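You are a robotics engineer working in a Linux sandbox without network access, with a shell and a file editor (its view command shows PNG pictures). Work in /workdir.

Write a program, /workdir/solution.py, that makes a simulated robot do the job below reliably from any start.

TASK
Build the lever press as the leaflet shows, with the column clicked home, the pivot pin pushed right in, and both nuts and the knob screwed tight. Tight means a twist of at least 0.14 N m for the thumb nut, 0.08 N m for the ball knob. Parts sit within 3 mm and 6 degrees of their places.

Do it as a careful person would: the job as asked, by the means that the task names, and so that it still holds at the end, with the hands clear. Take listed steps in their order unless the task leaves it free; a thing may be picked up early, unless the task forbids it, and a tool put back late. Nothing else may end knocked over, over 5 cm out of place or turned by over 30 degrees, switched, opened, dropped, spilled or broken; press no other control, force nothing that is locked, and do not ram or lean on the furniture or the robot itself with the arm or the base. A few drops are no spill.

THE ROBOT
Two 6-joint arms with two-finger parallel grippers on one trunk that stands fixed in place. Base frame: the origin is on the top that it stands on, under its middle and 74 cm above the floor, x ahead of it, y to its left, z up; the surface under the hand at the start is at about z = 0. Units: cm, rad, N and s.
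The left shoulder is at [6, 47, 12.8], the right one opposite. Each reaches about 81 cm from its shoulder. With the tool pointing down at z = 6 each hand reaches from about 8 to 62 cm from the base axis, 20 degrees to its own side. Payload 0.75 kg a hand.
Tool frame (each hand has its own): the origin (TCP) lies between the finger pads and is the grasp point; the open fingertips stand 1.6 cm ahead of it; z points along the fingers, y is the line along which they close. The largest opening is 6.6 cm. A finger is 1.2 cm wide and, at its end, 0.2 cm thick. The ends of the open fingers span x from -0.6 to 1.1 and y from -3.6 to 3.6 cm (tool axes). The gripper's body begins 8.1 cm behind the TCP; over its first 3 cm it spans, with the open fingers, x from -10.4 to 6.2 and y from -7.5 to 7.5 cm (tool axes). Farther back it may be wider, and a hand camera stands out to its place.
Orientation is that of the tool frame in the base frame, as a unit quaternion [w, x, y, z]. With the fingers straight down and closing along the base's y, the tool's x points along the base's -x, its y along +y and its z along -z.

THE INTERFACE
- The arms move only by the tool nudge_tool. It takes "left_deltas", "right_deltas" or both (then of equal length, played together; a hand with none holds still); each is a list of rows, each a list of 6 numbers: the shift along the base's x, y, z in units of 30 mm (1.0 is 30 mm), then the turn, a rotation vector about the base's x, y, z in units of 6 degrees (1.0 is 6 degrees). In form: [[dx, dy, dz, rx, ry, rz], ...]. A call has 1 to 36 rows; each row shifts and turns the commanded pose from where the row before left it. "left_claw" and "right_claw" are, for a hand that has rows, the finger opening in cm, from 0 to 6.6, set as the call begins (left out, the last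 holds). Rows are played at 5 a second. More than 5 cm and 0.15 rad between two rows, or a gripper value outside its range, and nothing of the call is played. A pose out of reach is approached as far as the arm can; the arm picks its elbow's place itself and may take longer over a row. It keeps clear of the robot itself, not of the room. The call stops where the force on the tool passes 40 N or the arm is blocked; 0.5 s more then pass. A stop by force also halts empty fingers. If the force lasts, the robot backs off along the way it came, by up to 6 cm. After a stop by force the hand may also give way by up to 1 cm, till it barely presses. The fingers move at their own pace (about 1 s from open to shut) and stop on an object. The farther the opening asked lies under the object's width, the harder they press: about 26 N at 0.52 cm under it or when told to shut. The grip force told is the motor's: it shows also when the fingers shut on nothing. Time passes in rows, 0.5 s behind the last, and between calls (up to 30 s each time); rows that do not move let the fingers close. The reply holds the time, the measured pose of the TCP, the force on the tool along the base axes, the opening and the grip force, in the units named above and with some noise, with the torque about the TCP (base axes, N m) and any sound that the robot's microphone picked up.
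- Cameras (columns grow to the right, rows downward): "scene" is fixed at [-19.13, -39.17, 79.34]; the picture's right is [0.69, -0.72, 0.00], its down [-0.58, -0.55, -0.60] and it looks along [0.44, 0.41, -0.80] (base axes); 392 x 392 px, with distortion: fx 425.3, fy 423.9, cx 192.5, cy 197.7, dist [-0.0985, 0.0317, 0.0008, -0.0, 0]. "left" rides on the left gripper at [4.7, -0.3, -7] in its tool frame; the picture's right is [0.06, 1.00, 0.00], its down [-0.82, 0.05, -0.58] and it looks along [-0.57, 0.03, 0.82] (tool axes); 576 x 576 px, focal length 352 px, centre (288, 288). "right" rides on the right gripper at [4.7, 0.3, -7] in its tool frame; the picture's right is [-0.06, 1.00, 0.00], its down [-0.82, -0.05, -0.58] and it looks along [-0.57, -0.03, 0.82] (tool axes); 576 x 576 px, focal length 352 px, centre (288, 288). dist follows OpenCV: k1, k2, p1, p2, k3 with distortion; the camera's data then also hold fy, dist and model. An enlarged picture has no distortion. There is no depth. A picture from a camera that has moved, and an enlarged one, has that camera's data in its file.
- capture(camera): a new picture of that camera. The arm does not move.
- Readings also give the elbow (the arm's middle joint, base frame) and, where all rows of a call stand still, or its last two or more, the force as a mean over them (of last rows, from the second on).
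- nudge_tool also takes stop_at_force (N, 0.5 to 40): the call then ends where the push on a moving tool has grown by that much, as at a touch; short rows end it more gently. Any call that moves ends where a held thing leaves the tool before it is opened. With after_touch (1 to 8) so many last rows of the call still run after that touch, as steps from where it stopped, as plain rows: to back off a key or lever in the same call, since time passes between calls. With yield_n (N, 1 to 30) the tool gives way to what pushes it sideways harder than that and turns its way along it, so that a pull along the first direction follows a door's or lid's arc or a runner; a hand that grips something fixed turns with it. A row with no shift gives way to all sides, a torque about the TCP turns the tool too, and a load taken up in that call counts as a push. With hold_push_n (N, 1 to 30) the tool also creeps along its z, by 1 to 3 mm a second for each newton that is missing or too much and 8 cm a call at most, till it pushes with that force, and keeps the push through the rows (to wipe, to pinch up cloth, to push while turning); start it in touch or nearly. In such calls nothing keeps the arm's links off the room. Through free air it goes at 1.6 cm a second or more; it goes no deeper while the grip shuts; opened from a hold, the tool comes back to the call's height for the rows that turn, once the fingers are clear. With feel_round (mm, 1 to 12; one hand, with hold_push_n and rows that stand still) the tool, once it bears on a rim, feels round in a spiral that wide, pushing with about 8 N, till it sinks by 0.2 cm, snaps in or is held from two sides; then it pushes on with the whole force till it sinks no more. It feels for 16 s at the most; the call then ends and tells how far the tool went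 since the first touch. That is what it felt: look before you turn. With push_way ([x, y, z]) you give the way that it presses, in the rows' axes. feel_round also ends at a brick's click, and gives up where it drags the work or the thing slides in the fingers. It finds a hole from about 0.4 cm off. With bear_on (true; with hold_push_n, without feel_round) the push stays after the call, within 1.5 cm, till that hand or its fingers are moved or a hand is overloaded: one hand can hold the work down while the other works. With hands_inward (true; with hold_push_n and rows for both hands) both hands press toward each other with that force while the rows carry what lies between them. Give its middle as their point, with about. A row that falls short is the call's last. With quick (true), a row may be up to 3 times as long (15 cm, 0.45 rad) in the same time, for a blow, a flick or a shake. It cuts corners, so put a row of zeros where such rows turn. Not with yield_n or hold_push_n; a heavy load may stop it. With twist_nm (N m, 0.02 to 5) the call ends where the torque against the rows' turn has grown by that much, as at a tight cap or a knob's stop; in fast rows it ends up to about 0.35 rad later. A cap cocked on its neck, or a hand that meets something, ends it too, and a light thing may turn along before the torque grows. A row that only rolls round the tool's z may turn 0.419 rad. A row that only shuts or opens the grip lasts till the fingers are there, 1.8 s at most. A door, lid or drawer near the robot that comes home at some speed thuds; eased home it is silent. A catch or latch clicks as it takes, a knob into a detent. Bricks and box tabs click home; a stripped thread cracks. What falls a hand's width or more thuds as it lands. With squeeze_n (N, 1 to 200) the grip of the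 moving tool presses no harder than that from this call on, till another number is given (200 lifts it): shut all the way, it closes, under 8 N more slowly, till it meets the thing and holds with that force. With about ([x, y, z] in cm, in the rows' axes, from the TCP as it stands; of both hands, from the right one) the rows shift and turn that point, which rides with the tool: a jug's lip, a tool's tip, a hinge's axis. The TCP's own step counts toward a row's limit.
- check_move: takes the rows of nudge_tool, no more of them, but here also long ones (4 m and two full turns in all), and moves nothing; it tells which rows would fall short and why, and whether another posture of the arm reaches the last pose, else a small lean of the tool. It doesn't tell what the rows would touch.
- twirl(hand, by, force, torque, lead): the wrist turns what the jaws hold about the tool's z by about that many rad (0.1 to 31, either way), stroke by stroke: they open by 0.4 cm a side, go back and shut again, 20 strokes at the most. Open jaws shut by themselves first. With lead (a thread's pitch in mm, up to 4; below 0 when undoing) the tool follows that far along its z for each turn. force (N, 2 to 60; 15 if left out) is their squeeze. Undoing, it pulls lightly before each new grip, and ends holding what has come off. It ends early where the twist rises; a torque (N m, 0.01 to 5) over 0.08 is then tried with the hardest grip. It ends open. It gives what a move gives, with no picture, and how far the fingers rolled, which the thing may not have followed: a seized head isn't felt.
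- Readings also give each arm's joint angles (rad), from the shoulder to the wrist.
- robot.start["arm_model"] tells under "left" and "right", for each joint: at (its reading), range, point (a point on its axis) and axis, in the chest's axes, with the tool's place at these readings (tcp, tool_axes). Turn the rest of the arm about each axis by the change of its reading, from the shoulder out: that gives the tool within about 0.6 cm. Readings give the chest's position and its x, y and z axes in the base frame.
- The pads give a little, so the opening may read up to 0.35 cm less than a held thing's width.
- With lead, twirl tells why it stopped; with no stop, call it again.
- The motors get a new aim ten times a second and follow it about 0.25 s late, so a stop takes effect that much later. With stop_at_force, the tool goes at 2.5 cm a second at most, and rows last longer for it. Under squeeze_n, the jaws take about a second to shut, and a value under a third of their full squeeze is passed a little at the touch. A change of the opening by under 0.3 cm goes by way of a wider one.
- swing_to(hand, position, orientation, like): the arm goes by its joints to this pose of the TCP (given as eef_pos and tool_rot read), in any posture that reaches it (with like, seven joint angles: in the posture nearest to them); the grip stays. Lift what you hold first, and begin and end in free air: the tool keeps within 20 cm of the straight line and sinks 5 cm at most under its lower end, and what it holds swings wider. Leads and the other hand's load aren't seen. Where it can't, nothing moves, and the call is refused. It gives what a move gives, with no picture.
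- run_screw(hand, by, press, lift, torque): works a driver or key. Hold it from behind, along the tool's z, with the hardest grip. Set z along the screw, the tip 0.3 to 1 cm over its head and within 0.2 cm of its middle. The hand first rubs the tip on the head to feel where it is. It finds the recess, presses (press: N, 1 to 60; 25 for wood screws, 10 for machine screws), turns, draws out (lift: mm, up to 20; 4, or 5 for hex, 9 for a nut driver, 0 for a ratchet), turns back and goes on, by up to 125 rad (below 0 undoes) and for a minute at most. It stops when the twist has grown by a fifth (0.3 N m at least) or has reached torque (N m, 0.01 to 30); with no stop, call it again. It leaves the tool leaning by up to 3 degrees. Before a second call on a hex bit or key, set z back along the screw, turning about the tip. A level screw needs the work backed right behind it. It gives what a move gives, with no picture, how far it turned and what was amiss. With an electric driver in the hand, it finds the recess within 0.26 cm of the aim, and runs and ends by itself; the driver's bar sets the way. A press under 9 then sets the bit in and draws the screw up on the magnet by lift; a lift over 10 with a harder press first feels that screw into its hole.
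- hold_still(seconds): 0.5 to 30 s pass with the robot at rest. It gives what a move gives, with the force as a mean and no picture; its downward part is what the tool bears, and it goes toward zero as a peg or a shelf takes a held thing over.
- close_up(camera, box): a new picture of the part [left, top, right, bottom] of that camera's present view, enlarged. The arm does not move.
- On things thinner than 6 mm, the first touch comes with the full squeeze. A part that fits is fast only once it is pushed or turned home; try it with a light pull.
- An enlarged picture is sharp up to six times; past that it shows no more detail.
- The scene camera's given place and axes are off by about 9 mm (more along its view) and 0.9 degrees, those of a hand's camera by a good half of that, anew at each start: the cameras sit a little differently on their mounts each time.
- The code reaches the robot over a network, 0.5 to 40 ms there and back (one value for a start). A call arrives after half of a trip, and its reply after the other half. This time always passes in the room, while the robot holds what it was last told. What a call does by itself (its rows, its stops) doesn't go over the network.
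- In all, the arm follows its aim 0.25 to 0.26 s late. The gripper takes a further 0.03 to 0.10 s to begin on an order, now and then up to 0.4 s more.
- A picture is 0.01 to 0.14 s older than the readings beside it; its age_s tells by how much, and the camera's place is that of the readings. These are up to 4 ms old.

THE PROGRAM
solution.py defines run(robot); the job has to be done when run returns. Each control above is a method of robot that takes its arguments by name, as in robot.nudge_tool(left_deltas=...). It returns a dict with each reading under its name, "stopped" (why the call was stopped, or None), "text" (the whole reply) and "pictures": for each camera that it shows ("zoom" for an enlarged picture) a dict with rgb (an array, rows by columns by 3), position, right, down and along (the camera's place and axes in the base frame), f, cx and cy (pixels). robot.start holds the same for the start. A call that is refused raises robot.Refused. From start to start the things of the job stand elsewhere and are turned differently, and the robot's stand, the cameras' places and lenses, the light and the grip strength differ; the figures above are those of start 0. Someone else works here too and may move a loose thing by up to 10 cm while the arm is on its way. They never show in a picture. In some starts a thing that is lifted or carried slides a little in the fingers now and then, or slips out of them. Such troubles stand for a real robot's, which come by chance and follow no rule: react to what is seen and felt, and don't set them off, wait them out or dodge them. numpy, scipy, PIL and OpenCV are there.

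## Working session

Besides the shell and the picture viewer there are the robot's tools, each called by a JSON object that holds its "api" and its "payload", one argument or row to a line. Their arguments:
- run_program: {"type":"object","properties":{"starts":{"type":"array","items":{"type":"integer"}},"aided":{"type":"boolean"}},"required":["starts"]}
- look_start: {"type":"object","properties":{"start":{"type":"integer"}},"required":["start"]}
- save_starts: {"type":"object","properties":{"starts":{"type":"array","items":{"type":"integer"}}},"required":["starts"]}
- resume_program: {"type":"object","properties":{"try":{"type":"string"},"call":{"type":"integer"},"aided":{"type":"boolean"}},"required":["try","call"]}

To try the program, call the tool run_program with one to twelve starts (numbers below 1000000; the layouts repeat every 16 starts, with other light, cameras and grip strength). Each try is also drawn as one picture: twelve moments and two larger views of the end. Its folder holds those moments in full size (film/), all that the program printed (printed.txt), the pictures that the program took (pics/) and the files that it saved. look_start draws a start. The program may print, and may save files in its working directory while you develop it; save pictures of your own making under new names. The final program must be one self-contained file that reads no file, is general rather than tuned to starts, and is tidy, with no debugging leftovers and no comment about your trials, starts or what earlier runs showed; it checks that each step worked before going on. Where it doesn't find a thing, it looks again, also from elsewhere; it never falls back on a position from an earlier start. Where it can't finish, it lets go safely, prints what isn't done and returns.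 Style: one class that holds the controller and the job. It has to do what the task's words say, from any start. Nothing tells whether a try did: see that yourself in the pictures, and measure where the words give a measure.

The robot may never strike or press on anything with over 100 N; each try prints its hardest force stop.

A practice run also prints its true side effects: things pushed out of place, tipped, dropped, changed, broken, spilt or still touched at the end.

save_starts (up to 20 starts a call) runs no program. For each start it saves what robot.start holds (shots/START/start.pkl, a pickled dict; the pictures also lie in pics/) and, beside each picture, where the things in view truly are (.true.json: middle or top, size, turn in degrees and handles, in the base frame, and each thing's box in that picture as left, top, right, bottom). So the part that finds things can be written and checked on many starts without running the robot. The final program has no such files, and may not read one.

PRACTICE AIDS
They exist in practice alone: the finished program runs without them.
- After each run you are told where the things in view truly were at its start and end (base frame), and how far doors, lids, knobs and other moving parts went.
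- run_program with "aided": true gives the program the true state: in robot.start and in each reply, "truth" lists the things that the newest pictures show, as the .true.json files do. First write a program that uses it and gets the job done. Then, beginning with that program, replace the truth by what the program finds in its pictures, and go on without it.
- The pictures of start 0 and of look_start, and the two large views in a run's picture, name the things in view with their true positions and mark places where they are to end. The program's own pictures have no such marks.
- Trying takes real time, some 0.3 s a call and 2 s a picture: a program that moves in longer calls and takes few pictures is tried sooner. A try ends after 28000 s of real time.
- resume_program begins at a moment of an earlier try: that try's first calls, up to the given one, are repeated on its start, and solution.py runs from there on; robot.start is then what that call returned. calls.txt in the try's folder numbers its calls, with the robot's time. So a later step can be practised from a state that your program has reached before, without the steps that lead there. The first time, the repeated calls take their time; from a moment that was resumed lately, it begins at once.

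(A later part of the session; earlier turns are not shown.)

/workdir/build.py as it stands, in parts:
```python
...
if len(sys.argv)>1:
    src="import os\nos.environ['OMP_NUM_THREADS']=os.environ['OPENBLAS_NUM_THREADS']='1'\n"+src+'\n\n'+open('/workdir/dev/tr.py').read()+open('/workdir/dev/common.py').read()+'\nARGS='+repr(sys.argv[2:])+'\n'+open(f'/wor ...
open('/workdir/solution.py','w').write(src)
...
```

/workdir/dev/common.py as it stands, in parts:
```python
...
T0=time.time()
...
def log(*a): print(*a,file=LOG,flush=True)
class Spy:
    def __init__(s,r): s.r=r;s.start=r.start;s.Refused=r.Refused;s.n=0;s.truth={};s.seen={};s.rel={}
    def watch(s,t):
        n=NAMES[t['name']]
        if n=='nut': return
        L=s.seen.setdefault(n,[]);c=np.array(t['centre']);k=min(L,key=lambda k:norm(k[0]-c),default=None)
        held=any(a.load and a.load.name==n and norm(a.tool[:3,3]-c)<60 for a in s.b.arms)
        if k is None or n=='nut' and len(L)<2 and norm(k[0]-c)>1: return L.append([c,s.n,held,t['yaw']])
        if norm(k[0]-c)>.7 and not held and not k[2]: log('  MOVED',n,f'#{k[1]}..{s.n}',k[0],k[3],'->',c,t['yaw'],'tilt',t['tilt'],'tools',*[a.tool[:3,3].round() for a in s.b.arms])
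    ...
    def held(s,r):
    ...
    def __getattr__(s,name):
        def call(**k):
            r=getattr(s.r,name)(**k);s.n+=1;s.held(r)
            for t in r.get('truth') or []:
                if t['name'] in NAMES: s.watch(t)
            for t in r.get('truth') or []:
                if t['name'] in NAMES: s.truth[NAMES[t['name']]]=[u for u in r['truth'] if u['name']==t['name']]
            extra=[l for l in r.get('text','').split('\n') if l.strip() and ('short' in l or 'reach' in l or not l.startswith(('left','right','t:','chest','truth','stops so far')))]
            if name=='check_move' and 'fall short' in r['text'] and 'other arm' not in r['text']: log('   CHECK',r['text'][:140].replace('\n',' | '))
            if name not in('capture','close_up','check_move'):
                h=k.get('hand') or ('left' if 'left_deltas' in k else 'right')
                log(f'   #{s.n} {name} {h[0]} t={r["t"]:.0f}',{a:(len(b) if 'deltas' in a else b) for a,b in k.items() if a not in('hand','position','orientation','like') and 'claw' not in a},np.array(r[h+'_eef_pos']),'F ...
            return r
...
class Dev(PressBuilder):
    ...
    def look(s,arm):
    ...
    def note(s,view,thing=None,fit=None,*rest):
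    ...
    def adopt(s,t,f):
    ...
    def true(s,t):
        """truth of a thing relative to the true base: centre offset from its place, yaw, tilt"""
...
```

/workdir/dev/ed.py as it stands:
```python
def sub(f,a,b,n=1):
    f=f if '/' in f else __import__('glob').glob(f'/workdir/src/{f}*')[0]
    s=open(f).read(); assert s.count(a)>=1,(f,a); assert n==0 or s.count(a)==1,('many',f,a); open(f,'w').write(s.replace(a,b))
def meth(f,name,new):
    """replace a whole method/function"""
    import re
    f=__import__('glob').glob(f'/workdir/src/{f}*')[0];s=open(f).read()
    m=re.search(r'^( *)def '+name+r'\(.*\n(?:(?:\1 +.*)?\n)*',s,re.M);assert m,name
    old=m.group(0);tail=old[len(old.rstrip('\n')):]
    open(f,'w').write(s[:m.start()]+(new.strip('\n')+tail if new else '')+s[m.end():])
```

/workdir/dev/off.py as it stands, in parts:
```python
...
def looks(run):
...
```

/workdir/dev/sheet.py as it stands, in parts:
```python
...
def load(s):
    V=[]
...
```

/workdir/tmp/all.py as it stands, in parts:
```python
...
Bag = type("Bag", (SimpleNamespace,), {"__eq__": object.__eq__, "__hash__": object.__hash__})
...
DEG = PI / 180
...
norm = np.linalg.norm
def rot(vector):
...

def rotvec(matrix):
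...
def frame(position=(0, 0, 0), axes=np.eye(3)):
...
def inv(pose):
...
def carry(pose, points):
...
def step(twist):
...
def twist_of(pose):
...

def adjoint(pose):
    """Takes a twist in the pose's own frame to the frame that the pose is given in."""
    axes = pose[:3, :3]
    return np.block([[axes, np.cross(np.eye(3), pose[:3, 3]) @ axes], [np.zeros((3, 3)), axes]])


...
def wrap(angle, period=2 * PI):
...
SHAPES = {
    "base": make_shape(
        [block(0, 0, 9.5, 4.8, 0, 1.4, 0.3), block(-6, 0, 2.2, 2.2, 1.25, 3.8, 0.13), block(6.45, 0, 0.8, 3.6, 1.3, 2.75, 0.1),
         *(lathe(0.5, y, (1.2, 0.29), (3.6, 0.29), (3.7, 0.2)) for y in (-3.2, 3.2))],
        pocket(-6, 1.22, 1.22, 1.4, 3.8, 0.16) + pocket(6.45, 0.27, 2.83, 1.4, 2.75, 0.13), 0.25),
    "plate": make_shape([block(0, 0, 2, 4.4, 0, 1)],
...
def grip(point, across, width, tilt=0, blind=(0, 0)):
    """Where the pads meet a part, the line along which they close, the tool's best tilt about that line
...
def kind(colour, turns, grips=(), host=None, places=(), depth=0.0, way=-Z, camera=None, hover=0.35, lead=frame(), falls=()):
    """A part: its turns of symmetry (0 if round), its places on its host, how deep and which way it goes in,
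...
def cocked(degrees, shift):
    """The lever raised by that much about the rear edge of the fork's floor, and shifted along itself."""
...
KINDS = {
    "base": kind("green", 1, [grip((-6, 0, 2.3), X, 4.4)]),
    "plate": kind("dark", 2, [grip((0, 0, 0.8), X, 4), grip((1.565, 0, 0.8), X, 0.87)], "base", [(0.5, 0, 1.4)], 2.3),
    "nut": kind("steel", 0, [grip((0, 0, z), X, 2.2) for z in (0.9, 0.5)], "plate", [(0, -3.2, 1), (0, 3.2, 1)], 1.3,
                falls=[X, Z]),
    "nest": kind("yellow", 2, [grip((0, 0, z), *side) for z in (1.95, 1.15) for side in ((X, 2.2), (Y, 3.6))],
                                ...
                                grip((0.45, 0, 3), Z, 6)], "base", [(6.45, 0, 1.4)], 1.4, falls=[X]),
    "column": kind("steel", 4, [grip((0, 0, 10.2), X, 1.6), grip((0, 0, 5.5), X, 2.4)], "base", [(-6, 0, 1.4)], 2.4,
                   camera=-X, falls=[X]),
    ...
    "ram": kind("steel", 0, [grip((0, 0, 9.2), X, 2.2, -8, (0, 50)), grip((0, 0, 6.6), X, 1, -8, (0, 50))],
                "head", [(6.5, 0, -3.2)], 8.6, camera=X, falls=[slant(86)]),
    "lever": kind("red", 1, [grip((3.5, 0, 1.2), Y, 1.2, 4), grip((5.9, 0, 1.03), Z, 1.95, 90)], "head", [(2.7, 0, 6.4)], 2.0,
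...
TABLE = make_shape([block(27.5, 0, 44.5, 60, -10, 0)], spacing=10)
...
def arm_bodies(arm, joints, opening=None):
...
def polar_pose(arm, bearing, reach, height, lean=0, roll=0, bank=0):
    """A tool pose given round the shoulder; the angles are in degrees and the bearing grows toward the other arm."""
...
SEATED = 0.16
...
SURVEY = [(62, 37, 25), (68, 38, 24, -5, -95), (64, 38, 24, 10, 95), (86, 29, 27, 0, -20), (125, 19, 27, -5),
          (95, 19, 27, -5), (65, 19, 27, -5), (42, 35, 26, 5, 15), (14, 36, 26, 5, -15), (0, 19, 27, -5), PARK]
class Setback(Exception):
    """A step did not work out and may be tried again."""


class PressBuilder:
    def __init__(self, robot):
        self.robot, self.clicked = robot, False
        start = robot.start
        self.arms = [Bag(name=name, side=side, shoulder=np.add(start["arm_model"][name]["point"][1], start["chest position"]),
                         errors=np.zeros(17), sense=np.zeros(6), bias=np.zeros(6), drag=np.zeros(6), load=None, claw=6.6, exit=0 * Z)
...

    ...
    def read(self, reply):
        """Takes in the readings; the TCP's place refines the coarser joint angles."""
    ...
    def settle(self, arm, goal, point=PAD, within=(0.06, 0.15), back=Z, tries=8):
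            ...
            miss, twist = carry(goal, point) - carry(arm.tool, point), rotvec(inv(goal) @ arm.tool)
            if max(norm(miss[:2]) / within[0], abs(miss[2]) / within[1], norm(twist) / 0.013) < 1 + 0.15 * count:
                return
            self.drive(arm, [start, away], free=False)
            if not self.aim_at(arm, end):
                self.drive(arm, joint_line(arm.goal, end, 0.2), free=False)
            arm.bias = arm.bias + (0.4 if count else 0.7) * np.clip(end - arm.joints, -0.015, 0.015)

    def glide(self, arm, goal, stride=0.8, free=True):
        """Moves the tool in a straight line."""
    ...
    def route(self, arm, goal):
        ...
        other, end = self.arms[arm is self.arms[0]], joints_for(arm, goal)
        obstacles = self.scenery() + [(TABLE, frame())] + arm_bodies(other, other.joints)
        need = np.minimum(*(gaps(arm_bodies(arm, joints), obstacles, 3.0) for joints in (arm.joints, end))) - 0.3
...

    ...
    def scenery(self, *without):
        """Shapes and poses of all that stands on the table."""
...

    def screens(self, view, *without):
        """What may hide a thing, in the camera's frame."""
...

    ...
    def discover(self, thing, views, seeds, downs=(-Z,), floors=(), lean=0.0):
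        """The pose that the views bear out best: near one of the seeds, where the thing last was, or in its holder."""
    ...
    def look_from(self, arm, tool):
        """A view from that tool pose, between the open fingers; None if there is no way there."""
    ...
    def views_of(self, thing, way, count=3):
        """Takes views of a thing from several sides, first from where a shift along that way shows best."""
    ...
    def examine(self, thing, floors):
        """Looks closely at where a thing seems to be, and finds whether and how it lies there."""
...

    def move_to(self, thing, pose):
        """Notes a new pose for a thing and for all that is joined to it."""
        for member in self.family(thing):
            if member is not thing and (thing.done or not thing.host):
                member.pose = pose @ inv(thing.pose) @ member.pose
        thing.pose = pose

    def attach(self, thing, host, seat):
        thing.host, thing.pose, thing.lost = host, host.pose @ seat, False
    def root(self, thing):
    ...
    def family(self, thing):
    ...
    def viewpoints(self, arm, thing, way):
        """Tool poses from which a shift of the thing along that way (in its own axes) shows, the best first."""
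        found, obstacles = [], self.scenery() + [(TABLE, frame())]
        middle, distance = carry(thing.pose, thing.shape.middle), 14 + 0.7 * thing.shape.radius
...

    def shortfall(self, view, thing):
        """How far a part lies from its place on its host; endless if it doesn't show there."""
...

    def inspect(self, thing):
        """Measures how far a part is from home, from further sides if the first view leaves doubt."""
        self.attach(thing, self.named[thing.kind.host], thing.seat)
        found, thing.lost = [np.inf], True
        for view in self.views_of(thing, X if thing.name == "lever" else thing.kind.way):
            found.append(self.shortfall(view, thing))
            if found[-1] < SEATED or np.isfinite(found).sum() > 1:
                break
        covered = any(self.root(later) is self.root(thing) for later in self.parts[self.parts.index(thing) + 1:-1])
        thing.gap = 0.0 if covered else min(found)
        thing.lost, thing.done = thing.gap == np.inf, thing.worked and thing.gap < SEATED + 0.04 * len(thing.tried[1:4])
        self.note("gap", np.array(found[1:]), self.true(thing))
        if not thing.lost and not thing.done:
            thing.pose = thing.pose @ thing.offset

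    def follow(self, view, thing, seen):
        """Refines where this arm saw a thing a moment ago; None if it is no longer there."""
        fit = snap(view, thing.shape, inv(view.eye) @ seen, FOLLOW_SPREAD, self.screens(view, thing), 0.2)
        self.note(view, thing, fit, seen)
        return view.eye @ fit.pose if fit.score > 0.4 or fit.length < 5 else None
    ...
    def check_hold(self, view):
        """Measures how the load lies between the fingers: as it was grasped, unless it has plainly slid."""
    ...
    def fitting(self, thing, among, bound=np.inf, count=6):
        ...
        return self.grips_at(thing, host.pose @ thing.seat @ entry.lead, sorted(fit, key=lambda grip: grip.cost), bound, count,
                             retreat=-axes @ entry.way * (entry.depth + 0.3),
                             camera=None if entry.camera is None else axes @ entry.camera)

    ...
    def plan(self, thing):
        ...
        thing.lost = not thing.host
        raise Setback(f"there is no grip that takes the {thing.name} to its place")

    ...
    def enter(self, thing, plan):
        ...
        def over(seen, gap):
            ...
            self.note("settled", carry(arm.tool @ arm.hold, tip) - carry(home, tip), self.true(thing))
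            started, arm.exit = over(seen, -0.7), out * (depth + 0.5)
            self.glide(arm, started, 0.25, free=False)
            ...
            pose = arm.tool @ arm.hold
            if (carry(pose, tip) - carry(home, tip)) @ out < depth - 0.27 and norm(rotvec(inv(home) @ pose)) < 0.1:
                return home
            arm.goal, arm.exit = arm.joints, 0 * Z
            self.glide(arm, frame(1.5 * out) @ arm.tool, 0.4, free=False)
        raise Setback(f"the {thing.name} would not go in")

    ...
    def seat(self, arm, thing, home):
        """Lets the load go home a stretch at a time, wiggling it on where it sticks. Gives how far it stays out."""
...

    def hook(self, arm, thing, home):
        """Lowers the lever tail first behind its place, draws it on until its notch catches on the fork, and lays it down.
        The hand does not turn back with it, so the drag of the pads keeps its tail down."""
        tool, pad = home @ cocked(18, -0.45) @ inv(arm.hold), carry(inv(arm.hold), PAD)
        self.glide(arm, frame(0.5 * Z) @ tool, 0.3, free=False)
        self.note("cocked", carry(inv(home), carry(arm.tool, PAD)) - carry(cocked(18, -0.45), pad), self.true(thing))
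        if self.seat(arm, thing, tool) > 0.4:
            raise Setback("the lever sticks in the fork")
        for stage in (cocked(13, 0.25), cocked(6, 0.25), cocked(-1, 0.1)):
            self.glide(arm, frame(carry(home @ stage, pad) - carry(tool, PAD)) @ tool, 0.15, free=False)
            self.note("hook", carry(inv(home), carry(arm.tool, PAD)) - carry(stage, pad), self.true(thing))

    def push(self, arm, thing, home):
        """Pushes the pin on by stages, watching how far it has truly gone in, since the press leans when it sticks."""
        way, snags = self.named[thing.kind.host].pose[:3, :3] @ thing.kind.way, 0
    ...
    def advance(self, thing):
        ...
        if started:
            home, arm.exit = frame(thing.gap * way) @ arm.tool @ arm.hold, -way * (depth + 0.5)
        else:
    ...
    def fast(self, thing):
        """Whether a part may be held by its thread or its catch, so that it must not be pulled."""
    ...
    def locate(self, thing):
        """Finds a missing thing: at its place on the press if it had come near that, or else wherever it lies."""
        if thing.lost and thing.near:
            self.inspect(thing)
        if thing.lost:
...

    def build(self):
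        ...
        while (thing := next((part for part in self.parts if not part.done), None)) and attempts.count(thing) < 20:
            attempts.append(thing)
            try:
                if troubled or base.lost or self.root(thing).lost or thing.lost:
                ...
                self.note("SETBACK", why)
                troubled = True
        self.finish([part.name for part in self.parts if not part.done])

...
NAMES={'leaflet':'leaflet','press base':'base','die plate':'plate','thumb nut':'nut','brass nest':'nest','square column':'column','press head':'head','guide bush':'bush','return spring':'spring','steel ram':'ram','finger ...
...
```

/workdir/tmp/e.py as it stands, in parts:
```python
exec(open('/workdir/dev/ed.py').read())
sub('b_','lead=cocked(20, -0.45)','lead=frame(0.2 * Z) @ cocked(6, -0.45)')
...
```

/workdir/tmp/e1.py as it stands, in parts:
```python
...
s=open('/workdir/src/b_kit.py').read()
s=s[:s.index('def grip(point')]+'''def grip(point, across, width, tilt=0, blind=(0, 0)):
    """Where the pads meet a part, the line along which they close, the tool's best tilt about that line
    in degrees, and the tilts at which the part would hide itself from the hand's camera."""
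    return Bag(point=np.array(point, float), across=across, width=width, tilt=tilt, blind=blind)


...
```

```bash
cd /workdir; cp -r src tmp/src_058
python3 - <<'E'
exec(open('/workdir/dev/ed.py').read())
sub('/workdir/dev/common.py',"            r=getattr(s.r,name)(**k);s.n+=1;s.held(r)","            s.count=getattr(s,'_c',[0]);s._c=s.count;s.count[0]+=1\n            if s.count[0]>CAP: log('   CAPPED');print('CAPPED');raise Capped\n            r=getattr(s.r,name)(**k);s.n+=1;s.held(r)")
sub('/workdir/dev/common.py',"            s.count=getattr(s,'_c',[0]);s._c=s.count;s.count[0]+=1\n            if s.count[0]>CAP:","            s.count+=1\n            if s.count>CAP or time.time()-T0>3300:")
sub('/workdir/dev/common.py',"s.n=0;s.truth={}","s.n=s.count=0;s.truth={}")
sub('/workdir/dev/common.py',"class Spy:","CAP=1900\nclass Capped(Exception): pass\nclass Spy:")
sub('b_',"grip((0, 0, 10.2), X, 1.6)","grip((0, 0, 10.4), X, 1.6)")
sub('b_','''"head", [(6.5, 0, -3.2)], 8.6, camera=X, falls''','''"head", [(6.5, 0, -3.2)], 6.9, camera=X, hover=2.05, falls''')
sub('e_','''    """A step did not work out and may be tried again."""
''','''    """A step did not work out and may be tried again; it uses up so many of a part's attempts."""
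    attempts = 1


class Impasse(Setback):
    """A setback that trying again is unlikely to mend."""
    attempts = 5
''')
sub('e_','''< 1 + 0.15 * count:
                return
''','''< 1 + 0.15 * count:
                break
''')
sub('e_','''np.clip(end - arm.joints, -0.015, 0.015)
''','''np.clip(end - arm.joints, -0.015, 0.015)
        arm.sense = arm.sense * [0, 1, 1, 0, 1, 0]  # The joints that bear no weight would creep on.
''')
sub('e_',"obstacles = self.scenery() + [(TABLE, frame())] + arm_bodies(other, other.joints)","obstacles = self.obstacles() + arm_bodies(other, other.joints)")
sub('e_',"self.robot, self.clicked = robot, False","self.robot, self.clicked, self.vacated = robot, False, []")
sub('f_','''    def screens(self''','''    def obstacles(self):
        """What a moving arm keeps clear of. A thing that is being sought may yet be where it was."""
        return [*self.scenery(), *self.vacated, (TABLE, frame())]

    def screens(self''')
sub('f_',"found, obstacles = [], self.scenery() + [(TABLE, frame())]","found, obstacles = [], self.obstacles()")
meth('f_','seek','''
    def sightings(self, thing):
        """Goes over the table, first near where a thing last was, and examines whatever looks like it."""
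        floors = [t for t in self.things if t.name in ("base", "holder") and thing.kind.host and not t.lost]
        outlooks = [(arm, frame(3 * Z) @ polar_pose(arm, *entry)) for arm in self.arms for entry in SURVEY]
        views, examined = [], []
        for arm, tool in sorted(outlooks, key=lambda outlook: norm((carry(outlook[1], (-10, 0, 27)) - thing.pose[:3, 3])[:2])):
            if view := self.look_from(arm, tool):
                views.append(view)
                seeds = [seed for seed in self.seeds(thing, [view], *floors) if all(norm(seed[1] - old) > 2.5 for old in examined)]
                hint = self.discover(thing, views[-2:], seeds[:6], thing.kind.rests, floors)
                place = carry(hint.pose, thing.shape.middle)
                if hint.score > 0.36 and all(norm(place - old) > 2.5 for old in examined):
                    examined.append(place)
                    self.move_to(thing, hint.pose)
                    yield self.examine(thing, floors)

    def seek(self, thing):
        """Looks for a thing until it is plainly seen, or else takes the likeliest sighting."""
        best, self.vacated = Bag(score=0.45, pose=thing.pose), [(member.shape, member.pose) for member in self.family(thing)]
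        try:
            for find in self.sightings(thing):
                best = max(best, find, key=lambda each: each.score)
                if best.score > 0.58:
                    break
        finally:
            self.vacated = []
            self.move_to(thing, best.pose)
        if best.score == 0.45:
            raise Impasse(f"the {thing.name} is nowhere to be seen")
        self.adopt(thing, best)
''')
meth('f_','move_to','''
    def move_to(self, thing, pose):
        """Notes a new pose for a thing and for all that is joined to it."""
        for member in self.family(thing):
            if member is not thing and (thing.done or not thing.host):
                member.pose = rigid(pose @ inv(thing.pose) @ member.pose)
        thing.pose = rigid(pose)
''')
sub('a_','''def adjoint(pose):''','''def rigid(pose):
    """The pose freed of rounding errors, which would grow from one use to the next."""
    return step(twist_of(pose))


def adjoint(pose):''')
meth('f_','inspect','''
    def inspect(self, thing):
        """Measures how far a part is from home, from further sides if the first view leaves doubt.
        A wide gap counts only if two views agree on it."""
        self.attach(thing, self.named[thing.kind.host], thing.seat)
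        found, thing.gap, thing.lost = [], np.inf, True
        for view in self.views_of(thing, X if thing.name == "lever" else thing.kind.way):
            found.append(self.shortfall(view, thing))
            sure = [gap for gap in found if gap < 0.8 or gap < np.inf and np.isclose(found, gap, atol=0.5).sum() > 1]
            thing.gap = min(sure, default=np.inf)
            if thing.gap < SEATED or len(sure) > 1:
                break
        if any(self.root(later) is self.root(thing) for later in self.parts[self.parts.index(thing) + 1:-1]):
            thing.gap = 0.0
        thing.lost, thing.done = thing.gap == np.inf, thing.worked and thing.gap < SEATED + 0.04 * len(thing.tried[1:4])
        self.note("gap", np.array(found), self.true(thing))
        if not thing.lost and not thing.done:
            thing.pose = rigid(thing.pose @ thing.offset)
''')
sub('g_','raise Setback(f"there is no grip','raise Impasse(f"there is no grip')
sub('g_',"retreat=-axes @ entry.way * (entry.depth + 0.3),","retreat=-axes @ entry.way * (entry.depth + entry.hover),")
sub('g_',"started, arm.exit = over(seen, -0.7), out * (depth + 0.5)","started, hold, arm.exit = over(seen, -0.7), arm.hold, out * (depth + hover + 0.15)")
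sub('g_','''norm(rotvec(inv(home) @ pose)) < 0.1:
                return home
''','''norm(rotvec(inv(home) @ pose)) < 0.1:
                # Half hidden, the load shows how far it has slid back better than how it leans.
                arm.hold = frame((arm.hold - hold)[:3, 3] @ (way := out @ arm.tool[:3, :3]) * way) @ hold
                return home
''')
sub('g_',"frame(1.5 * out) @ arm.tool","frame((hover + 1.15) * out) @ arm.tool")
sub('h_',"-way * (depth + 0.5)","-way * (depth + thing.kind.hover + 0.15)")
meth('h_','hook','''
    def hook(self, arm, thing, home):
        """Lowers the lever tail first behind its place, draws it on until its notch catches on the fork,
        and lays it flat while bearing down on it."""
        tool = home @ cocked(18, -0.45) @ inv(arm.hold)
        self.glide(arm, frame(0.5 * Z) @ tool, 0.3, free=False)
        self.note("cocked", self.true(thing))
        if self.seat(arm, thing, tool) > 0.4:
            raise Setback("the lever sticks in the fork")
        for angle, shift, press in ((16, 0.3, 0.4), (8, 0.3, 0.35), (3, 0.25, 0.3), (0, 0.15, 0.25)):
            self.glide(arm, frame(-press * Z) @ home @ cocked(angle, shift) @ inv(arm.hold), 0.15, free=False)
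            self.check_hold(self.look(arm))
            self.note("hook", twist_of(inv(home) @ arm.tool @ arm.hold)[::2] * [1, 1, -1 / DEG], self.true(thing))
''')
sub('h_',"if thing.lost and thing.near:\n","if thing.lost and thing.near and (thing.gap == np.inf or self.fast(thing)):\n")
sub('h_','''            attempts.append(thing)
            try:''','''            attempts.append(thing)
            try:''')
sub('h_','''                troubled = True
''','''                attempts, troubled = attempts + [thing] * 4 * isinstance(why, Impasse), True
''')
sub('e_','''    """A step did not work out and may be tried again; it uses up so many of a part's attempts."""
    attempts = 1
''','''    """A step did not work out and may be tried again."""
''')
sub('e_','''    attempts = 5
''','')
E
python3 build.py hk; python3 build.py full
```

```text
(no output)
```

{"api": "run_program", "payload": {
  "starts": [32,33,35,37,38,40,41,42,45,46,47],
  "aided": true
}}

```text
start 32: the program ran to its end; ended at 1571 s after 1428 calls; force stops 0; side effects: none; picture: runs/059_start32/film.png
truly, at the start (base frame, cm): press base middle [24.8, 2.8, 1.9], turned 65.0 degrees; die plate middle [17.4, 36.9, 0.5], turned 162.0 degrees; brass nest middle [10.0, 11.2, 1.2], turned -175.0 degrees; press head middle [42.6, 33.4, 4.4], turned -74.0 degrees; guide bush middle [33.4, -14.0, 1.9], turned 13.0 degrees; return spring middle [17.1, -10.8, 1.1], turned 49.0 degrees; steel ram middle [24.3, -18.5, 5.2], turned -85.0 degrees; finger guard middle [24.7, -23.7, 3.4], turned -85.0 degrees; red lever middle [9.9, -14.9, 1.6], turned -61.0 degrees; pivot pin middle [25.1, -31.0, 0.9], turned -62.0 degrees; thumb nut middle [15.6, 26.9, 0.7], turned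 -116.0 degrees; thumb nut middle [9.1, 31.7, 0.7], turned 118.0 degrees; square column middle [26.3, 26.1, 5.6], turned -47.0 degrees; ball knob middle [10.9, -30.5, 1.4], turned 51.0 degrees; leaflet middle [49.6, 3.2, 13.3], turned -94.0 degrees; wooden holder middle [24.5, -21.1, 1.5], turned -85.0 degrees
truly, at the end (base frame, cm): press base middle [24.0, 0.3, 1.9], turned 55.0 degrees; die plate middle [24.3, 0.8, 1.9], turned -125.0 degrees; brass nest middle [24.3, 0.8, 2.6], turned -125.0 degrees; press head middle [22.5, -1.8, 14.8], turned 55.0 degrees; guide bush middle [24.3, 0.8, 12.1], turned 75.0 degrees; return spring middle [24.2, 0.8, 14.6], turned 3.0 degrees; steel ram middle [24.3, 0.8, 11.9], turned -110.0 degrees; finger guard middle [27.6, 5.6, 4.4], turned -125.0 degrees; red lever middle [24.6, 1.4, 18.3], turned 55.0 degrees; pivot pin middle [23.2, -2.9, 18.0], turned 56.0 degrees; thumb nut middle [21.7, 2.6, 3.1], turned -152.0 degrees; thumb nut middle [26.9, -1.1, 3.1], turned 160.0 degrees; square column middle [20.6, -4.6, 7.0], turned 55.0 degrees; ball knob middle [27.8, 6.0, 19.9], turned -61.0 degrees; wooden holder middle [24.3, -21.2, 1.5], turned -85.0 degrees
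Setback: the nut slipped out of the fingers.
Setback: the spring is not where it was.
Setback: the pin is not home.
Setback: the pin is not where it was.
The press is built.

start 33: the program ran to its end; ended at 1429 s after 1103 calls; force stops 1, the hardest at 40 N; side effects: none; picture: runs/059_start33/film.png
truly, at the start (base frame, cm): press base middle [33.9, -7.1, 1.9], turned 176.0 degrees; die plate middle [2.5, 29.0, 0.5], turned 61.0 degrees; brass nest middle [28.3, 6.7, 1.2], turned -10.0 degrees; press head middle [33.1, 12.4, 4.4], turned -179.0 degrees; guide bush middle [37.3, -43.3, 1.9], turned -3.0 degrees; steel ram middle [38.4, -21.0, 5.2], turned -78.0 degrees; finger guard middle [39.5, -26.1, 3.4], turned -78.0 degrees; red lever middle [24.5, -23.6, 1.6], turned 55.0 degrees; pivot pin middle [9.9, -27.2, 0.9], turned -121.0 degrees; thumb nut middle [12.4, 21.3, 0.7], turned 103.0 degrees; thumb nut middle [33.2, 38.7, 0.7], turned -145.0 degrees; square column middle [34.3, 18.6, 5.6], turned -95.0 degrees; wooden holder middle [39.0, -23.5, 1.5], turned -78.0 degrees; leaflet middle [55.7, -3.4, 13.3], turned -89.0 degrees
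truly, at the end (base frame, cm): press base middle [31.7, -9.9, 1.9], turned 173.0 degrees; die plate middle [31.2, -9.8, 1.9], turned -7.0 degrees; brass nest middle [31.1, -9.8, 2.6], turned -7.0 degrees; press head middle [34.3, -10.2, 14.8], turned 173.0 degrees; steel ram middle [31.1, -9.8, 11.9], turned -110.0 degrees; finger guard middle [25.3, -9.1, 4.4], turned 173.0 degrees; red lever middle [30.5, -9.7, 18.3], turned 172.0 degrees; pivot pin middle [34.9, -9.5, 17.9], turned 173.0 degrees; thumb nut middle [30.7, -13.0, 3.1], turned 42.0 degrees; thumb nut middle [31.6, -6.7, 3.1], turned 108.0 degrees; square column middle [37.6, -10.7, 7.0], turned -97.0 degrees; ball knob middle [24.9, -9.0, 19.9], turned -158.0 degrees; wooden holder middle [38.9, -23.6, 1.5], turned -78.0 degrees
Setback: the fingers missed the pin.
The press is built.

start 35: the program ran to its end; ended at 1389 s after 1068 calls; force stops 0; side effects: none; picture: runs/059_start35/film.png
truly, at the start (base frame, cm): press base middle [26.6, 3.0, 1.9], turned 35.0 degrees; die plate middle [52.4, 38.6, 0.5], turned -81.0 degrees; brass nest middle [18.0, 17.9, 1.2], turned 136.0 degrees; press head middle [28.3, 42.1, 4.4], turned -55.0 degrees; guide bush middle [21.6, -37.0, 1.9], turned 160.0 degrees; return spring middle [23.3, -10.5, 1.1], turned 138.0 degrees; steel ram middle [37.9, -18.7, 5.2], turned -76.0 degrees; finger guard middle [39.2, -23.8, 3.4], turned -76.0 degrees; red lever middle [29.5, -17.4, 1.6], turned -96.0 degrees; pivot pin middle [34.7, -33.7, 0.9], turned -102.0 degrees; thumb nut middle [13.0, 17.5, 0.7], turned -90.0 degrees; square column middle [47.4, 25.2, 5.6], turned -121.0 degrees; ball knob middle [13.4, -33.8, 1.4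], turned 43.0 degrees; wooden holder middle [38.5, -21.2, 1.5], turned -76.0 degrees; leaflet middle [58.2, -4.1, 13.3], turned -93.0 degrees
truly, at the end (base frame, cm): press base middle [18.0, -2.9, 1.9], turned 51.0 degrees; die plate middle [18.3, -2.6, 1.9], turned -129.0 degrees; brass nest middle [18.3, -2.6, 2.6], turned -129.0 degrees; press head middle [16.3, -5.0, 14.8], turned 51.0 degrees; guide bush middle [18.3, -2.5, 12.1], turned -2.0 degrees; return spring middle [18.3, -2.5, 14.6], turned 31.0 degrees; steel ram middle [18.3, -2.5, 11.9], turned 111.0 degrees; finger guard middle [22.1, 2.0, 4.4], turned 51.0 degrees; red lever middle [18.8, -2.1, 18.3], turned 50.0 degrees; pivot pin middle [16.6, -5.9, 18.0], turned 51.0 degrees; thumb nut middle [20.8, -4.6, 3.1], turned -143.0 degrees; thumb nut middle [15.8, -0.5, 3.1], turned -105.0 degrees; square column middle [14.2, -7.6, 7.0], turned 51.0 degrees; ball knob middle [22.4, 2.2, 19.9], turned -163.0 degrees; wooden holder middle [38.4, -21.3, 1.5], turned -75.0 degrees; blue carton middle [22.0, -75.0, 1.7], turned 7.0 degrees
Setback: the nut slipped out of the fingers.
The press is built.

start 37: the program ran to its end; ended at 1819 s after 1504 calls; force stops 0; side effects: none; picture: runs/059_start37/film.png
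truly, at the start (base frame, cm): press base middle [30.0, 0.0, 1.9], turned 142.0 degrees; die plate middle [37.6, 41.4, 0.5], turned 46.0 degrees; brass nest middle [44.8, 30.8, 1.2], turned -108.0 degrees; press head middle [31.3, 13.3, 4.4], turned 4.0 degrees; guide bush middle [10.3, -29.8, 1.9], turned 36.0 degrees; return spring middle [21.1, -41.5, 1.1], turned 50.0 degrees; steel ram middle [35.0, -15.5, 5.2], turned -85.0 degrees; finger guard middle [35.5, -20.7, 3.4], turned -85.0 degrees; pivot pin middle [21.3, -19.5, 0.9], turned -98.0 degrees; thumb nut middle [9.7, 24.2, 0.7], turned 46.0 degrees; thumb nut middle [21.6, 43.5, 0.7], turned -39.0 degrees; square column middle [27.2, 30.5, 5.6], turned -58.0 degrees; ball knob middle [4.7, -31.7, 1.4], turned 118.0 degrees; wooden holder middle [35.3, -18.1, 1.5], turned -85.0 degrees; leaflet middle [54.2, -0.9, 13.3], turned -88.0 degrees
truly, at the end (base frame, cm): press base middle [20.7, 0.6, 1.9], turned 136.0 degrees; die plate middle [20.3, 0.9, 1.9], turned -44.0 degrees; brass nest middle [20.3, 0.9, 2.6], turned 136.0 degrees; press head middle [22.6, -1.3, 14.8], turned 136.0 degrees; guide bush middle [20.2, 0.9, 12.2], turned -62.0 degrees; return spring middle [20.2, 0.8, 14.6], turned -15.0 degrees; steel ram middle [20.2, 0.9, 11.9], turned -13.0 degrees; finger guard middle [16.0, 5.0, 4.4], turned 137.0 degrees; red lever middle [19.8, 1.4, 18.3], turned 135.0 degrees; pivot pin middle [23.4, -1.1, 18.0], turned 136.0 degrees; thumb nut middle [22.5, 3.2, 3.1], turned 113.0 degrees; thumb nut middle [18.1, -1.4, 3.1], turned -122.0 degrees; square column middle [25.0, -3.6, 7.0], turned 136.0 degrees; ball knob middle [15.8, 5.4, 19.9], turned 178.0 degrees; wooden holder middle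 [35.2, -18.1, 1.5], turned -85.0 degrees
truly, parts that move: brown box left back ear turns from 90 (shut) to 0 (open) degrees: 0 at the start, 0 to 0 on the way, 0 at the end; brown box left side turns from 90 (shut) to 0 (open) degrees: 0 at the start, 0 to 0 on the way, 0 at the end
Setback: the nut slipped out of the fingers.
Setback: the nut has slid in the fingers.
Setback: the nut has left its stud.
Setback: the bush is not where it was.
Setback: the pin is not home.
The press is built.

start 38: the program ran to its end; ended at 1319 s after 1163 calls; force stops 0; side effects: none; picture: runs/059_start38/film.png
truly, at the start (base frame, cm): press base middle [20.5, -0.4, 1.9], turned -158.0 degrees; die plate middle [-10.9, 36.6, 0.5], turned -156.0 degrees; brass nest middle [2.9, 28.4, 1.2], turned 47.0 degrees; press head middle [20.1, 24.3, 4.4], turned -96.0 degrees; guide bush middle [16.6, 11.7, 1.9], turned 119.0 degrees; return spring middle [40.9, -31.6, 1.1], turned 106.0 degrees; steel ram middle [30.5, -14.8, 5.2], turned -103.0 degrees; finger guard middle [29.3, -19.9, 3.4], turned -103.0 degrees; red lever middle [8.3, -17.8, 1.6], turned 180.0 degrees; thumb nut middle [11.2, 21.1, 0.7], turned -106.0 degrees; thumb nut middle [25.0, 37.3, 0.7], turned 78.0 degrees; square column middle [26.5, 30.1, 5.6], turned -61.0 degrees; ball knob middle [-0.1, -30.7, 1.4], turned -52.0 degrees; leaflet middle [46.3, 4.8, 13.3], turned -89.0 degrees; wooden holder middle [29.9, -17.4, 1.5], turned -103.0 degrees
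truly, at the end (base frame, cm): press base middle [20.5, -0.3, 1.9], turned -159.0 degrees; die plate middle [20.0, -0.5, 1.9], turned -159.0 degrees; brass nest middle [20.0, -0.5, 2.6], turned 22.0 degrees; press head middle [23.0, 0.6, 14.8], turned -159.0 degrees; guide bush middle [20.0, -0.6, 12.1], turned -100.0 degrees; return spring middle [19.9, -0.6, 14.6], turned 125.0 degrees; steel ram middle [20.0, -0.6, 11.9], turned -99.0 degrees; finger guard middle [14.5, -2.6, 4.4], turned 22.0 degrees; red lever middle [19.3, -0.8, 18.3], turned -159.0 degrees; pivot pin middle [23.1, 1.6, 18.0], turned -159.0 degrees; thumb nut middle [18.8, 2.5, 3.1], turned -94.0 degrees; thumb nut middle [21.2, -3.5, 3.1], turned 38.0 degrees; square column middle [26.0, 1.9, 7.0], turned -159.0 degrees; ball knob middle [14.1, -2.8, 19.9], turned 120.0 degrees; wooden holder middle [30.0, -17.3, 1.5], turned -104.0 degrees; leaflet middle [46.3, 4.8, 13.3], turned -89.0 degrees
Setback: the plate has slid in the fingers.
Setback: the plate is not where it was.
Setback: the spring is not where it was.
The press is built.

start 40: the program ran to its end; ended at 1258 s after 968 calls; force stops 0; side effects: none; picture: runs/059_start40/film.png
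truly, at the start (base frame, cm): press base middle [24.8, -3.5, 1.9], turned -140.0 degrees; die plate middle [2.9, 8.7, 0.5], turned -82.0 degrees; brass nest middle [25.8, 11.7, 1.2], turned -42.0 degrees; press head middle [44.5, 26.4, 4.4], turned 67.0 degrees; guide bush middle [40.8, -33.6, 1.9], turned 152.0 degrees; return spring middle [39.8, -29.2, 1.1], turned 167.0 degrees; steel ram middle [34.4, -18.3, 5.2], turned -84.0 degrees; finger guard middle [34.9, -23.4, 3.4], turned -84.0 degrees; red lever middle [21.9, -23.7, 1.6], turned -136.0 degrees; pivot pin middle [8.7, -30.2, 0.9], turned -73.0 degrees; thumb nut middle [12.2, 30.8, 0.7], turned -29.0 degrees; thumb nut middle [8.8, 35.6, 0.7], turned -19.0 degrees; square column middle [27.2, 21.6, 5.6], turned -48.0 degrees; ball knob middle [22.4, -36.2, 1.4], turned 164.0 degrees; wooden holder middle [34.7, -20.9, 1.5], turned -84.0 degrees; leaflet middle [55.1, -4.5, 13.3], turned -89.0 degrees
truly, at the end (base frame, cm): press base middle [16.5, -3.7, 1.9], turned -138.0 degrees; die plate middle [16.1, -4.1, 1.9], turned -138.0 degrees; brass nest middle [16.1, -4.1, 2.6], turned 42.0 degrees; press head middle [18.5, -1.9, 14.8], turned -137.0 degrees; guide bush middle [16.1, -4.1, 12.1], turned 118.0 degrees; steel ram middle [16.1, -4.2, 11.9], turned -92.0 degrees; finger guard middle [11.8, -8.1, 4.4], turned -137.0 degrees; red lever middle [15.6, -4.5, 18.3], turned -139.0 degrees; pivot pin middle [18.3, -1.1, 18.0], turned -137.0 degrees; thumb nut middle [13.9, -1.7, 3.1], turned 141.0 degrees; thumb nut middle [18.3, -6.4, 3.1], turned 96.0 degrees; square column middle [20.9, 0.3, 7.0], turned -137.0 degrees; ball knob middle [11.3, -8.2, 19.9], turned 174.0 degrees; wooden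 holder middle [34.6, -20.9, 1.5], turned -85.0 degrees
The press is built.

start 41: the program ran to its end; ended at 1342 s after 1090 calls; force stops 0; side effects: none; picture: runs/059_start41/film.png
truly, at the start (base frame, cm): press base middle [20.3, -5.6, 1.9], turned 30.0 degrees; die plate middle [32.9, 32.1, 0.5], turned -63.0 degrees; brass nest middle [39.3, 1.5, 1.2], turned -141.0 degrees; press head middle [22.8, 13.7, 4.4], turned 70.0 degrees; guide bush middle [46.5, -34.5, 1.9], turned -169.0 degrees; return spring middle [24.6, -37.2, 1.1], turned -93.0 degrees; steel ram middle [39.5, -17.8, 5.2], turned -112.0 degrees; finger guard middle [37.5, -22.6, 3.4], turned -112.0 degrees; red lever middle [28.4, -25.3, 1.6], turned -82.0 degrees; pivot pin middle [22.7, -26.9, 0.9], turned -100.0 degrees; thumb nut middle [31.4, 18.3, 0.7], turned -116.0 degrees; thumb nut middle [13.8, 35.0, 0.7], turned 70.0 degrees; square column middle [38.9, 17.5, 5.6], turned -95.0 degrees; ball knob middle [14.2, -36.4, 1.4], turned -11.0 degrees; wooden holder middle [38.5, -20.2, 1.5], turned -112.0 degrees; leaflet middle [56.4, -5.8, 13.3], turned -90.0 degrees
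truly, at the end (base frame, cm): press base middle [20.4, -5.6, 1.9], turned 30.0 degrees; die plate middle [20.9, -5.4, 1.9], turned -150.0 degrees; brass nest middle [20.8, -5.4, 2.6], turned -150.0 degrees; press head middle [18.1, -7.0, 14.8], turned 30.0 degrees; return spring middle [20.9, -5.3, 14.6], turned 93.0 degrees; steel ram middle [20.8, -5.4, 11.9], turned 62.0 degrees; finger guard middle [25.9, -2.4, 4.4], turned 30.0 degrees; red lever middle [21.4, -5.0, 18.3], turned 30.0 degrees; pivot pin middle [18.0, -7.9, 18.0], turned 30.0 degrees; thumb nut middle [19.2, -2.6, 3.1], turned -158.0 degrees; thumb nut middle [22.4, -8.1, 3.1], turned 65.0 degrees; square column middle [15.2, -8.6, 7.0], turned 120.0 degrees; ball knob middle [26.3, -2.1, 19.9], turned 143.0 degrees; wooden holder middle [38.4, -20.3, 1.5], turned -112.0 degrees
Setback: the column has slid in the fingers.
The press is built.

start 42: the program ran to its end; ended at 1309 s after 998 calls; force stops 0; side effects: none; picture: runs/059_start42/film.png
truly, at the start (base frame, cm): press base middle [16.0, 10.4, 1.9], turned -112.0 degrees; die plate middle [37.4, 9.6, 0.5], turned 56.0 degrees; brass nest middle [33.2, 35.3, 1.2], turned -86.0 degrees; press head middle [34.1, 24.1, 4.4], turned -87.0 degrees; guide bush middle [28.5, 1.5, 1.9], turned 5.0 degrees; return spring middle [30.7, -6.7, 1.1], turned -20.0 degrees; steel ram middle [40.1, -26.2, 5.2], turned -113.0 degrees; finger guard middle [38.1, -31.0, 3.4], turned -113.0 degrees; red lever middle [27.2, -16.6, 1.6], turned -112.0 degrees; thumb nut middle [20.5, 33.4, 0.7], turned 73.0 degrees; thumb nut middle [20.2, 42.5, 0.7], turned 119.0 degrees; square column middle [43.0, 25.1, 5.6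], turned -101.0 degrees; ball knob middle [25.1, -34.3, 1.4], turned -90.0 degrees; wooden holder middle [39.1, -28.6, 1.5], turned -113.0 degrees; leaflet middle [56.9, 5.3, 13.3], turned -93.0 degrees
truly, at the end (base frame, cm): press base middle [16.0, 10.4, 1.9], turned -112.0 degrees; die plate middle [15.8, 10.0, 1.9], turned 67.0 degrees; brass nest middle [15.8, 9.9, 2.6], turned -113.0 degrees; press head middle [17.0, 12.9, 14.8], turned -113.0 degrees; guide bush middle [15.8, 10.0, 12.1], turned 133.0 degrees; return spring middle [15.7, 10.0, 14.6], turned 96.0 degrees; steel ram middle [15.8, 10.0, 11.9], turned 52.0 degrees; finger guard middle [13.5, 4.6, 4.4], turned 68.0 degrees; red lever middle [15.5, 9.4, 18.3], turned -113.0 degrees; pivot pin middle [16.5, 13.6, 18.0], turned -113.0 degrees; thumb nut middle [12.8, 11.2, 3.1], turned -82.0 degrees; square column middle [18.3, 16.0, 7.0], turned 157.0 degrees; ball knob middle [13.3, 4.2, 19.9], turned -99.0 degrees; wooden holder middle [38.9, -28.7, 1.5], turned -112.0 degrees; blue carton middle [22.0, -75.0, 1.7], turned 7.0 degrees
The press is built.

start 45: the program ran to its end; ended at 1280 s after 995 calls; force stops 0; side effects: none; picture: runs/059_start45/film.png
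truly, at the start (base frame, cm): press base middle [25.4, 3.1, 1.9], turned 92.0 degrees; die plate middle [42.0, 10.6, 0.5], turned -156.0 degrees; brass nest middle [33.3, 33.2, 1.2], turned 108.0 degrees; press head middle [51.7, 37.5, 4.4], turned 79.0 degrees; guide bush middle [28.5, -47.0, 1.9], turned -72.0 degrees; return spring middle [14.6, -25.9, 1.1], turned 69.0 degrees; steel ram middle [36.6, -8.4, 5.2], turned -76.0 degrees; finger guard middle [37.9, -13.5, 3.4], turned -76.0 degrees; red lever middle [26.2, -15.3, 1.6], turned 130.0 degrees; pivot pin middle [35.3, -32.8, 0.9], turned -107.0 degrees; thumb nut middle [34.0, 19.2, 0.7], turned -39.0 degrees; thumb nut middle [19.2, 38.6, 0.7], turned -96.0 degrees; square column middle [54.8, 23.5, 5.6], turned -99.0 degrees; ball knob middle [28.1, -37.1, 1.4], turned -53.0 degrees; wooden holder middle [37.3, -10.9, 1.5], turned -76.0 degrees; leaflet middle [59.0, -1.6, 13.3], turned -94.0 degrees
truly, at the end (base frame, cm): press base middle [15.8, 0.7, 1.9], turned 64.0 degrees; die plate middle [16.0, 1.2, 1.9], turned -116.0 degrees; brass nest middle [16.0, 1.2, 2.6], turned 63.0 degrees; press head middle [14.6, -1.7, 14.8], turned 64.0 degrees; guide bush middle [16.0, 1.2, 12.1], turned 174.0 degrees; return spring middle [16.0, 1.3, 14.6], turned -109.0 degrees; steel ram middle [16.0, 1.2, 11.9], turned -54.0 degrees; finger guard middle [18.6, 6.5, 4.4], turned -116.0 degrees; red lever middle [16.3, 1.8, 18.3], turned 64.0 degrees; pivot pin middle [15.2, -2.5, 18.0], turned 64.0 degrees; thumb nut middle [13.1, 2.5, 3.1], turned -100.0 degrees; thumb nut middle [18.9, -0.2, 3.1], turned -165.0 degrees; square column middle [13.2, -4.7, 7.0], turned -116.0 degrees; ball knob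 middle [18.7, 6.9, 19.9], turned -79.0 degrees; wooden holder middle [37.2, -11.1, 1.5], turned -75.0 degrees
Setback: the pin is not home.
The press is built.

start 46: the program ran to its end; ended at 1234 s after 1025 calls; force stops 0; side effects: none; picture: runs/059_start46/film.png
truly, at the start (base frame, cm): press base middle [15.7, -0.8, 1.9], turned -110.0 degrees; die plate middle [5.0, 23.1, 0.5], turned 88.0 degrees; brass nest middle [33.1, 5.7, 1.2], turned -58.0 degrees; press head middle [18.5, 41.1, 4.4], turned 39.0 degrees; guide bush middle [7.6, -21.2, 1.9], turned -52.0 degrees; return spring middle [17.5, -22.7, 1.1], turned -38.0 degrees; finger guard middle [35.5, -33.3, 3.4], turned -60.0 degrees; red lever middle [37.2, -8.4, 1.6], turned 154.0 degrees; pivot pin middle [12.1, -35.3, 0.9], turned -119.0 degrees; thumb nut middle [16.9, 19.5, 0.7], turned 35.0 degrees; thumb nut middle [21.9, 33.3, 0.7], turned 153.0 degrees; square column middle [37.1, 16.7, 5.6], turned -57.0 degrees; ball knob middle [20.6, -39.8, 1.4], turned -175.0 degrees; wooden holder middle [34.2, -31.0, 1.5], turned -60.0 degrees; leaflet middle [56.4, -2.8, 13.3], turned -90.0 degrees
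truly, at the end (base frame, cm): press base middle [15.7, -0.8, 1.9], turned -110.0 degrees; die plate middle [15.5, -1.3, 1.9], turned 70.0 degrees; brass nest middle [15.5, -1.3, 2.6], turned -110.0 degrees; press head middle [16.6, 1.7, 14.8], turned -110.0 degrees; guide bush middle [15.5, -1.3, 12.1], turned -54.0 degrees; steel ram middle [15.5, -1.3, 11.9], turned -19.0 degrees; finger guard middle [13.4, -6.8, 4.4], turned 69.0 degrees; red lever middle [15.2, -1.9, 18.3], turned -111.0 degrees; pivot pin middle [16.0, 2.4, 18.0], turned -110.0 degrees; thumb nut middle [12.5, -0.2, 3.1], turned -12.0 degrees; thumb nut middle [18.5, -2.4, 3.1], turned -20.0 degrees; square column middle [17.7, 4.8, 7.0], turned -110.0 degrees; ball knob middle [13.2, -7.2, 19.9], turned -121.0 degrees; wooden holder middle [34.1, -31.1, 1.5], turned -60.0 degrees
The press is built.

start 47: the program ran to its end; ended at 1428 s after 1043 calls; force stops 1, the hardest at 40 N; side effects: none; picture: runs/059_start47/film.png
truly, at the start (base frame, cm): press base middle [37.1, -3.3, 1.9], turned -96.0 degrees; die plate middle [41.7, 12.1, 0.5], turned -117.0 degrees; brass nest middle [20.9, 3.6, 1.2], turned 16.0 degrees; press head middle [35.7, 29.3, 4.4], turned -70.0 degrees; guide bush middle [27.0, 10.6, 1.9], turned 31.0 degrees; return spring middle [44.3, -28.9, 1.1], turned 56.0 degrees; steel ram middle [34.9, -21.0, 5.2], turned -80.0 degrees; finger guard middle [35.8, -26.1, 3.4], turned -80.0 degrees; red lever middle [22.9, -15.0, 1.6], turned -124.0 degrees; pivot pin middle [13.9, -26.6, 0.9], turned -123.0 degrees; thumb nut middle [12.8, 23.5, 0.7], turned 140.0 degrees; thumb nut middle [38.5, 44.2, 0.7], turned 174.0 degrees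; square column middle [38.7, 20.2, 5.6], turned -50.0 degrees; ball knob middle [22.8, -44.6, 1.4], turned -59.0 degrees; wooden holder middle [35.4, -23.5, 1.5], turned -80.0 degrees; leaflet middle [60.4, 2.9, 13.3], turned -86.0 degrees
truly, at the end (base frame, cm): press base middle [34.4, -5.9, 1.9], turned -78.0 degrees; die plate middle [34.5, -6.4, 1.9], turned -78.0 degrees; brass nest middle [34.5, -6.4, 2.6], turned -78.0 degrees; press head middle [33.8, -3.3, 14.8], turned -78.0 degrees; guide bush middle [34.5, -6.4, 12.1], turned 85.0 degrees; return spring middle [34.5, -6.5, 14.6], turned 135.0 degrees; steel ram middle [34.5, -6.4, 11.9], turned -48.0 degrees; finger guard middle [35.6, -12.2, 4.4], turned -79.0 degrees; red lever middle [34.6, -7.1, 18.3], turned -78.0 degrees; pivot pin middle [33.0, -3.0, 18.0], turned -78.0 degrees; thumb nut middle [37.6, -5.8, 3.1], turned 106.0 degrees; thumb nut middle [31.3, -7.1, 3.1], turned 47.0 degrees; square column middle [33.1, -0.1, 7.0], turned -78.0 degrees; ball knob middle [35.8, -12.6, 19.9], turned 43.0 degrees; wooden holder middle [35.3, -23.7, 1.5], turned -79.0 degrees
Setback: the plate slipped out of the fingers.
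The press is built.
```

```bash
cd /workdir; cp -r src tmp/src_059; ls runs/059_start33/film | head -30; cat > dev/judge.py <<'E'
exec(open('/workdir/dev/off.py').read())
def judge(tag,T):
    B=[t for t in T if t['name']=='press base'][0];G=frame([*B['centre'][:2],0],rot(Z*B['yaw']*DEG));out=[];seen=0
    for t in T:
        n=NAMES[t['name']];k=KINDS[n]
        if not k.host: continue
        seen+=1;P=frame();u=KINDS[k.host]
        while u.host: P=u.places[0]@P;u=KINDS[u.host]
        e=min((carry(inv(G),t['centre'])-carry(P@p,SHAPES[n].middle) for p in k.places),key=norm)
        y=wrap(t['yaw']-B['yaw'],360/k.turns) if k.turns else 0
        if norm(e)>.2 or abs(y)>2 or n in('pin',): out.append(f"{n} {e.round(2)} {y:.0f}"+(f" t{t['tilt']}" if 'tilt' in t else ''))
    print(tag,seen,'|'.join(out))
if __name__=='__main__':
  for p in sys.argv[1:]:
    for d in sorted(glob.glob(f'/workdir/runs/{p}*')):
        f=open(d+'/looks.pkl','rb')
        while True:
            try: L=pickle.load(f)
            except EOFError: break
        judge(os.path.basename(d),L['truth'])
E
python3 dev/judge.py 059
```

```text
00_0s.png
01_42s.png
02_116s.png
03_170s.png
04_241s.png
05_334s.png
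06_517s.png
07_715s.png
08_880s.png
09_1033s.png
10_1284s.png
11_1429s.png
059_start32 13 lever [ 0.25  0.14 -0.1 ] 0 t2|pin [ 0.22 -0.43  0.  ] 1 t92|knob [ 0.2   0.16 -0.25] 0 t2
059_start33 13 lever [ 0.22 -0.05 -0.1 ] -1 t1|pin [ 0.17 -0.04 -0.1 ] 0 t92|spring [ 0.21 -0.01 -0.1 ] 0 t1|knob [ 0.21 -0.06 -0.25] 0 t1
059_start35 13 pin [ 0.09 -0.05  0.  ] 0 t91|knob [ 0.08 -0.21 -0.25] 0 t2
059_start37 13 spring [-0.   0.2 -0.1] 0 t2|pin [ 0.18  0.1  -0.  ] 0 t91|knob [ 0.21 -0.05 -0.25] 0 t2|lever [ 0.2   0.05 -0.1 ] -1 t2
059_start38 13 spring [ 0.17  0.07 -0.1 ] 0 t1|lever [ 0.3   0.04 -0.1 ] 0 t2|knob [ 0.22  0.04 -0.25] 0 t2|pin [ 0.19 -0.09 -0.  ] 0 t91
059_start40 13 spring [ 0.21  0.04 -0.1 ] 0 t1|lever [ 0.2  -0.01 -0.1 ] -1 t2|pin [0.22 0.02 0.  ] 1 t91|knob [ 0.23 -0.14 -0.25] 0 t2
059_start41 13 pin [ 0.07 -0.04  0.  ] 0 t92|knob [ 0.21  0.08 -0.25] 0 t2
059_start42 13 knob [ 0.11 -0.18 -0.25] 0 t1|pin [ 0.15  0.01 -0.  ] -1 t92
059_start45 13 lever [ 0.21  0.03 -0.1 ] 0 t1|pin [ 0.16 -0.11  0.  ] 0 t91|knob [ 0.19  0.11 -0.25] 0 t1
059_start46 13 lever [ 0.2  -0.09 -0.1 ] -1 t1|pin [ 0.19 -0.06  0.  ] 0 t92|knob [ 0.22 -0.16 -0.25] 0 t1
059_start47 13 lever [ 0.22 -0.05 -0.1 ] 0 t2|pin [ 0.17 -0.02  0.  ] 0 t92|knob [ 0.19 -0.02 -0.25] 0 t2
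```

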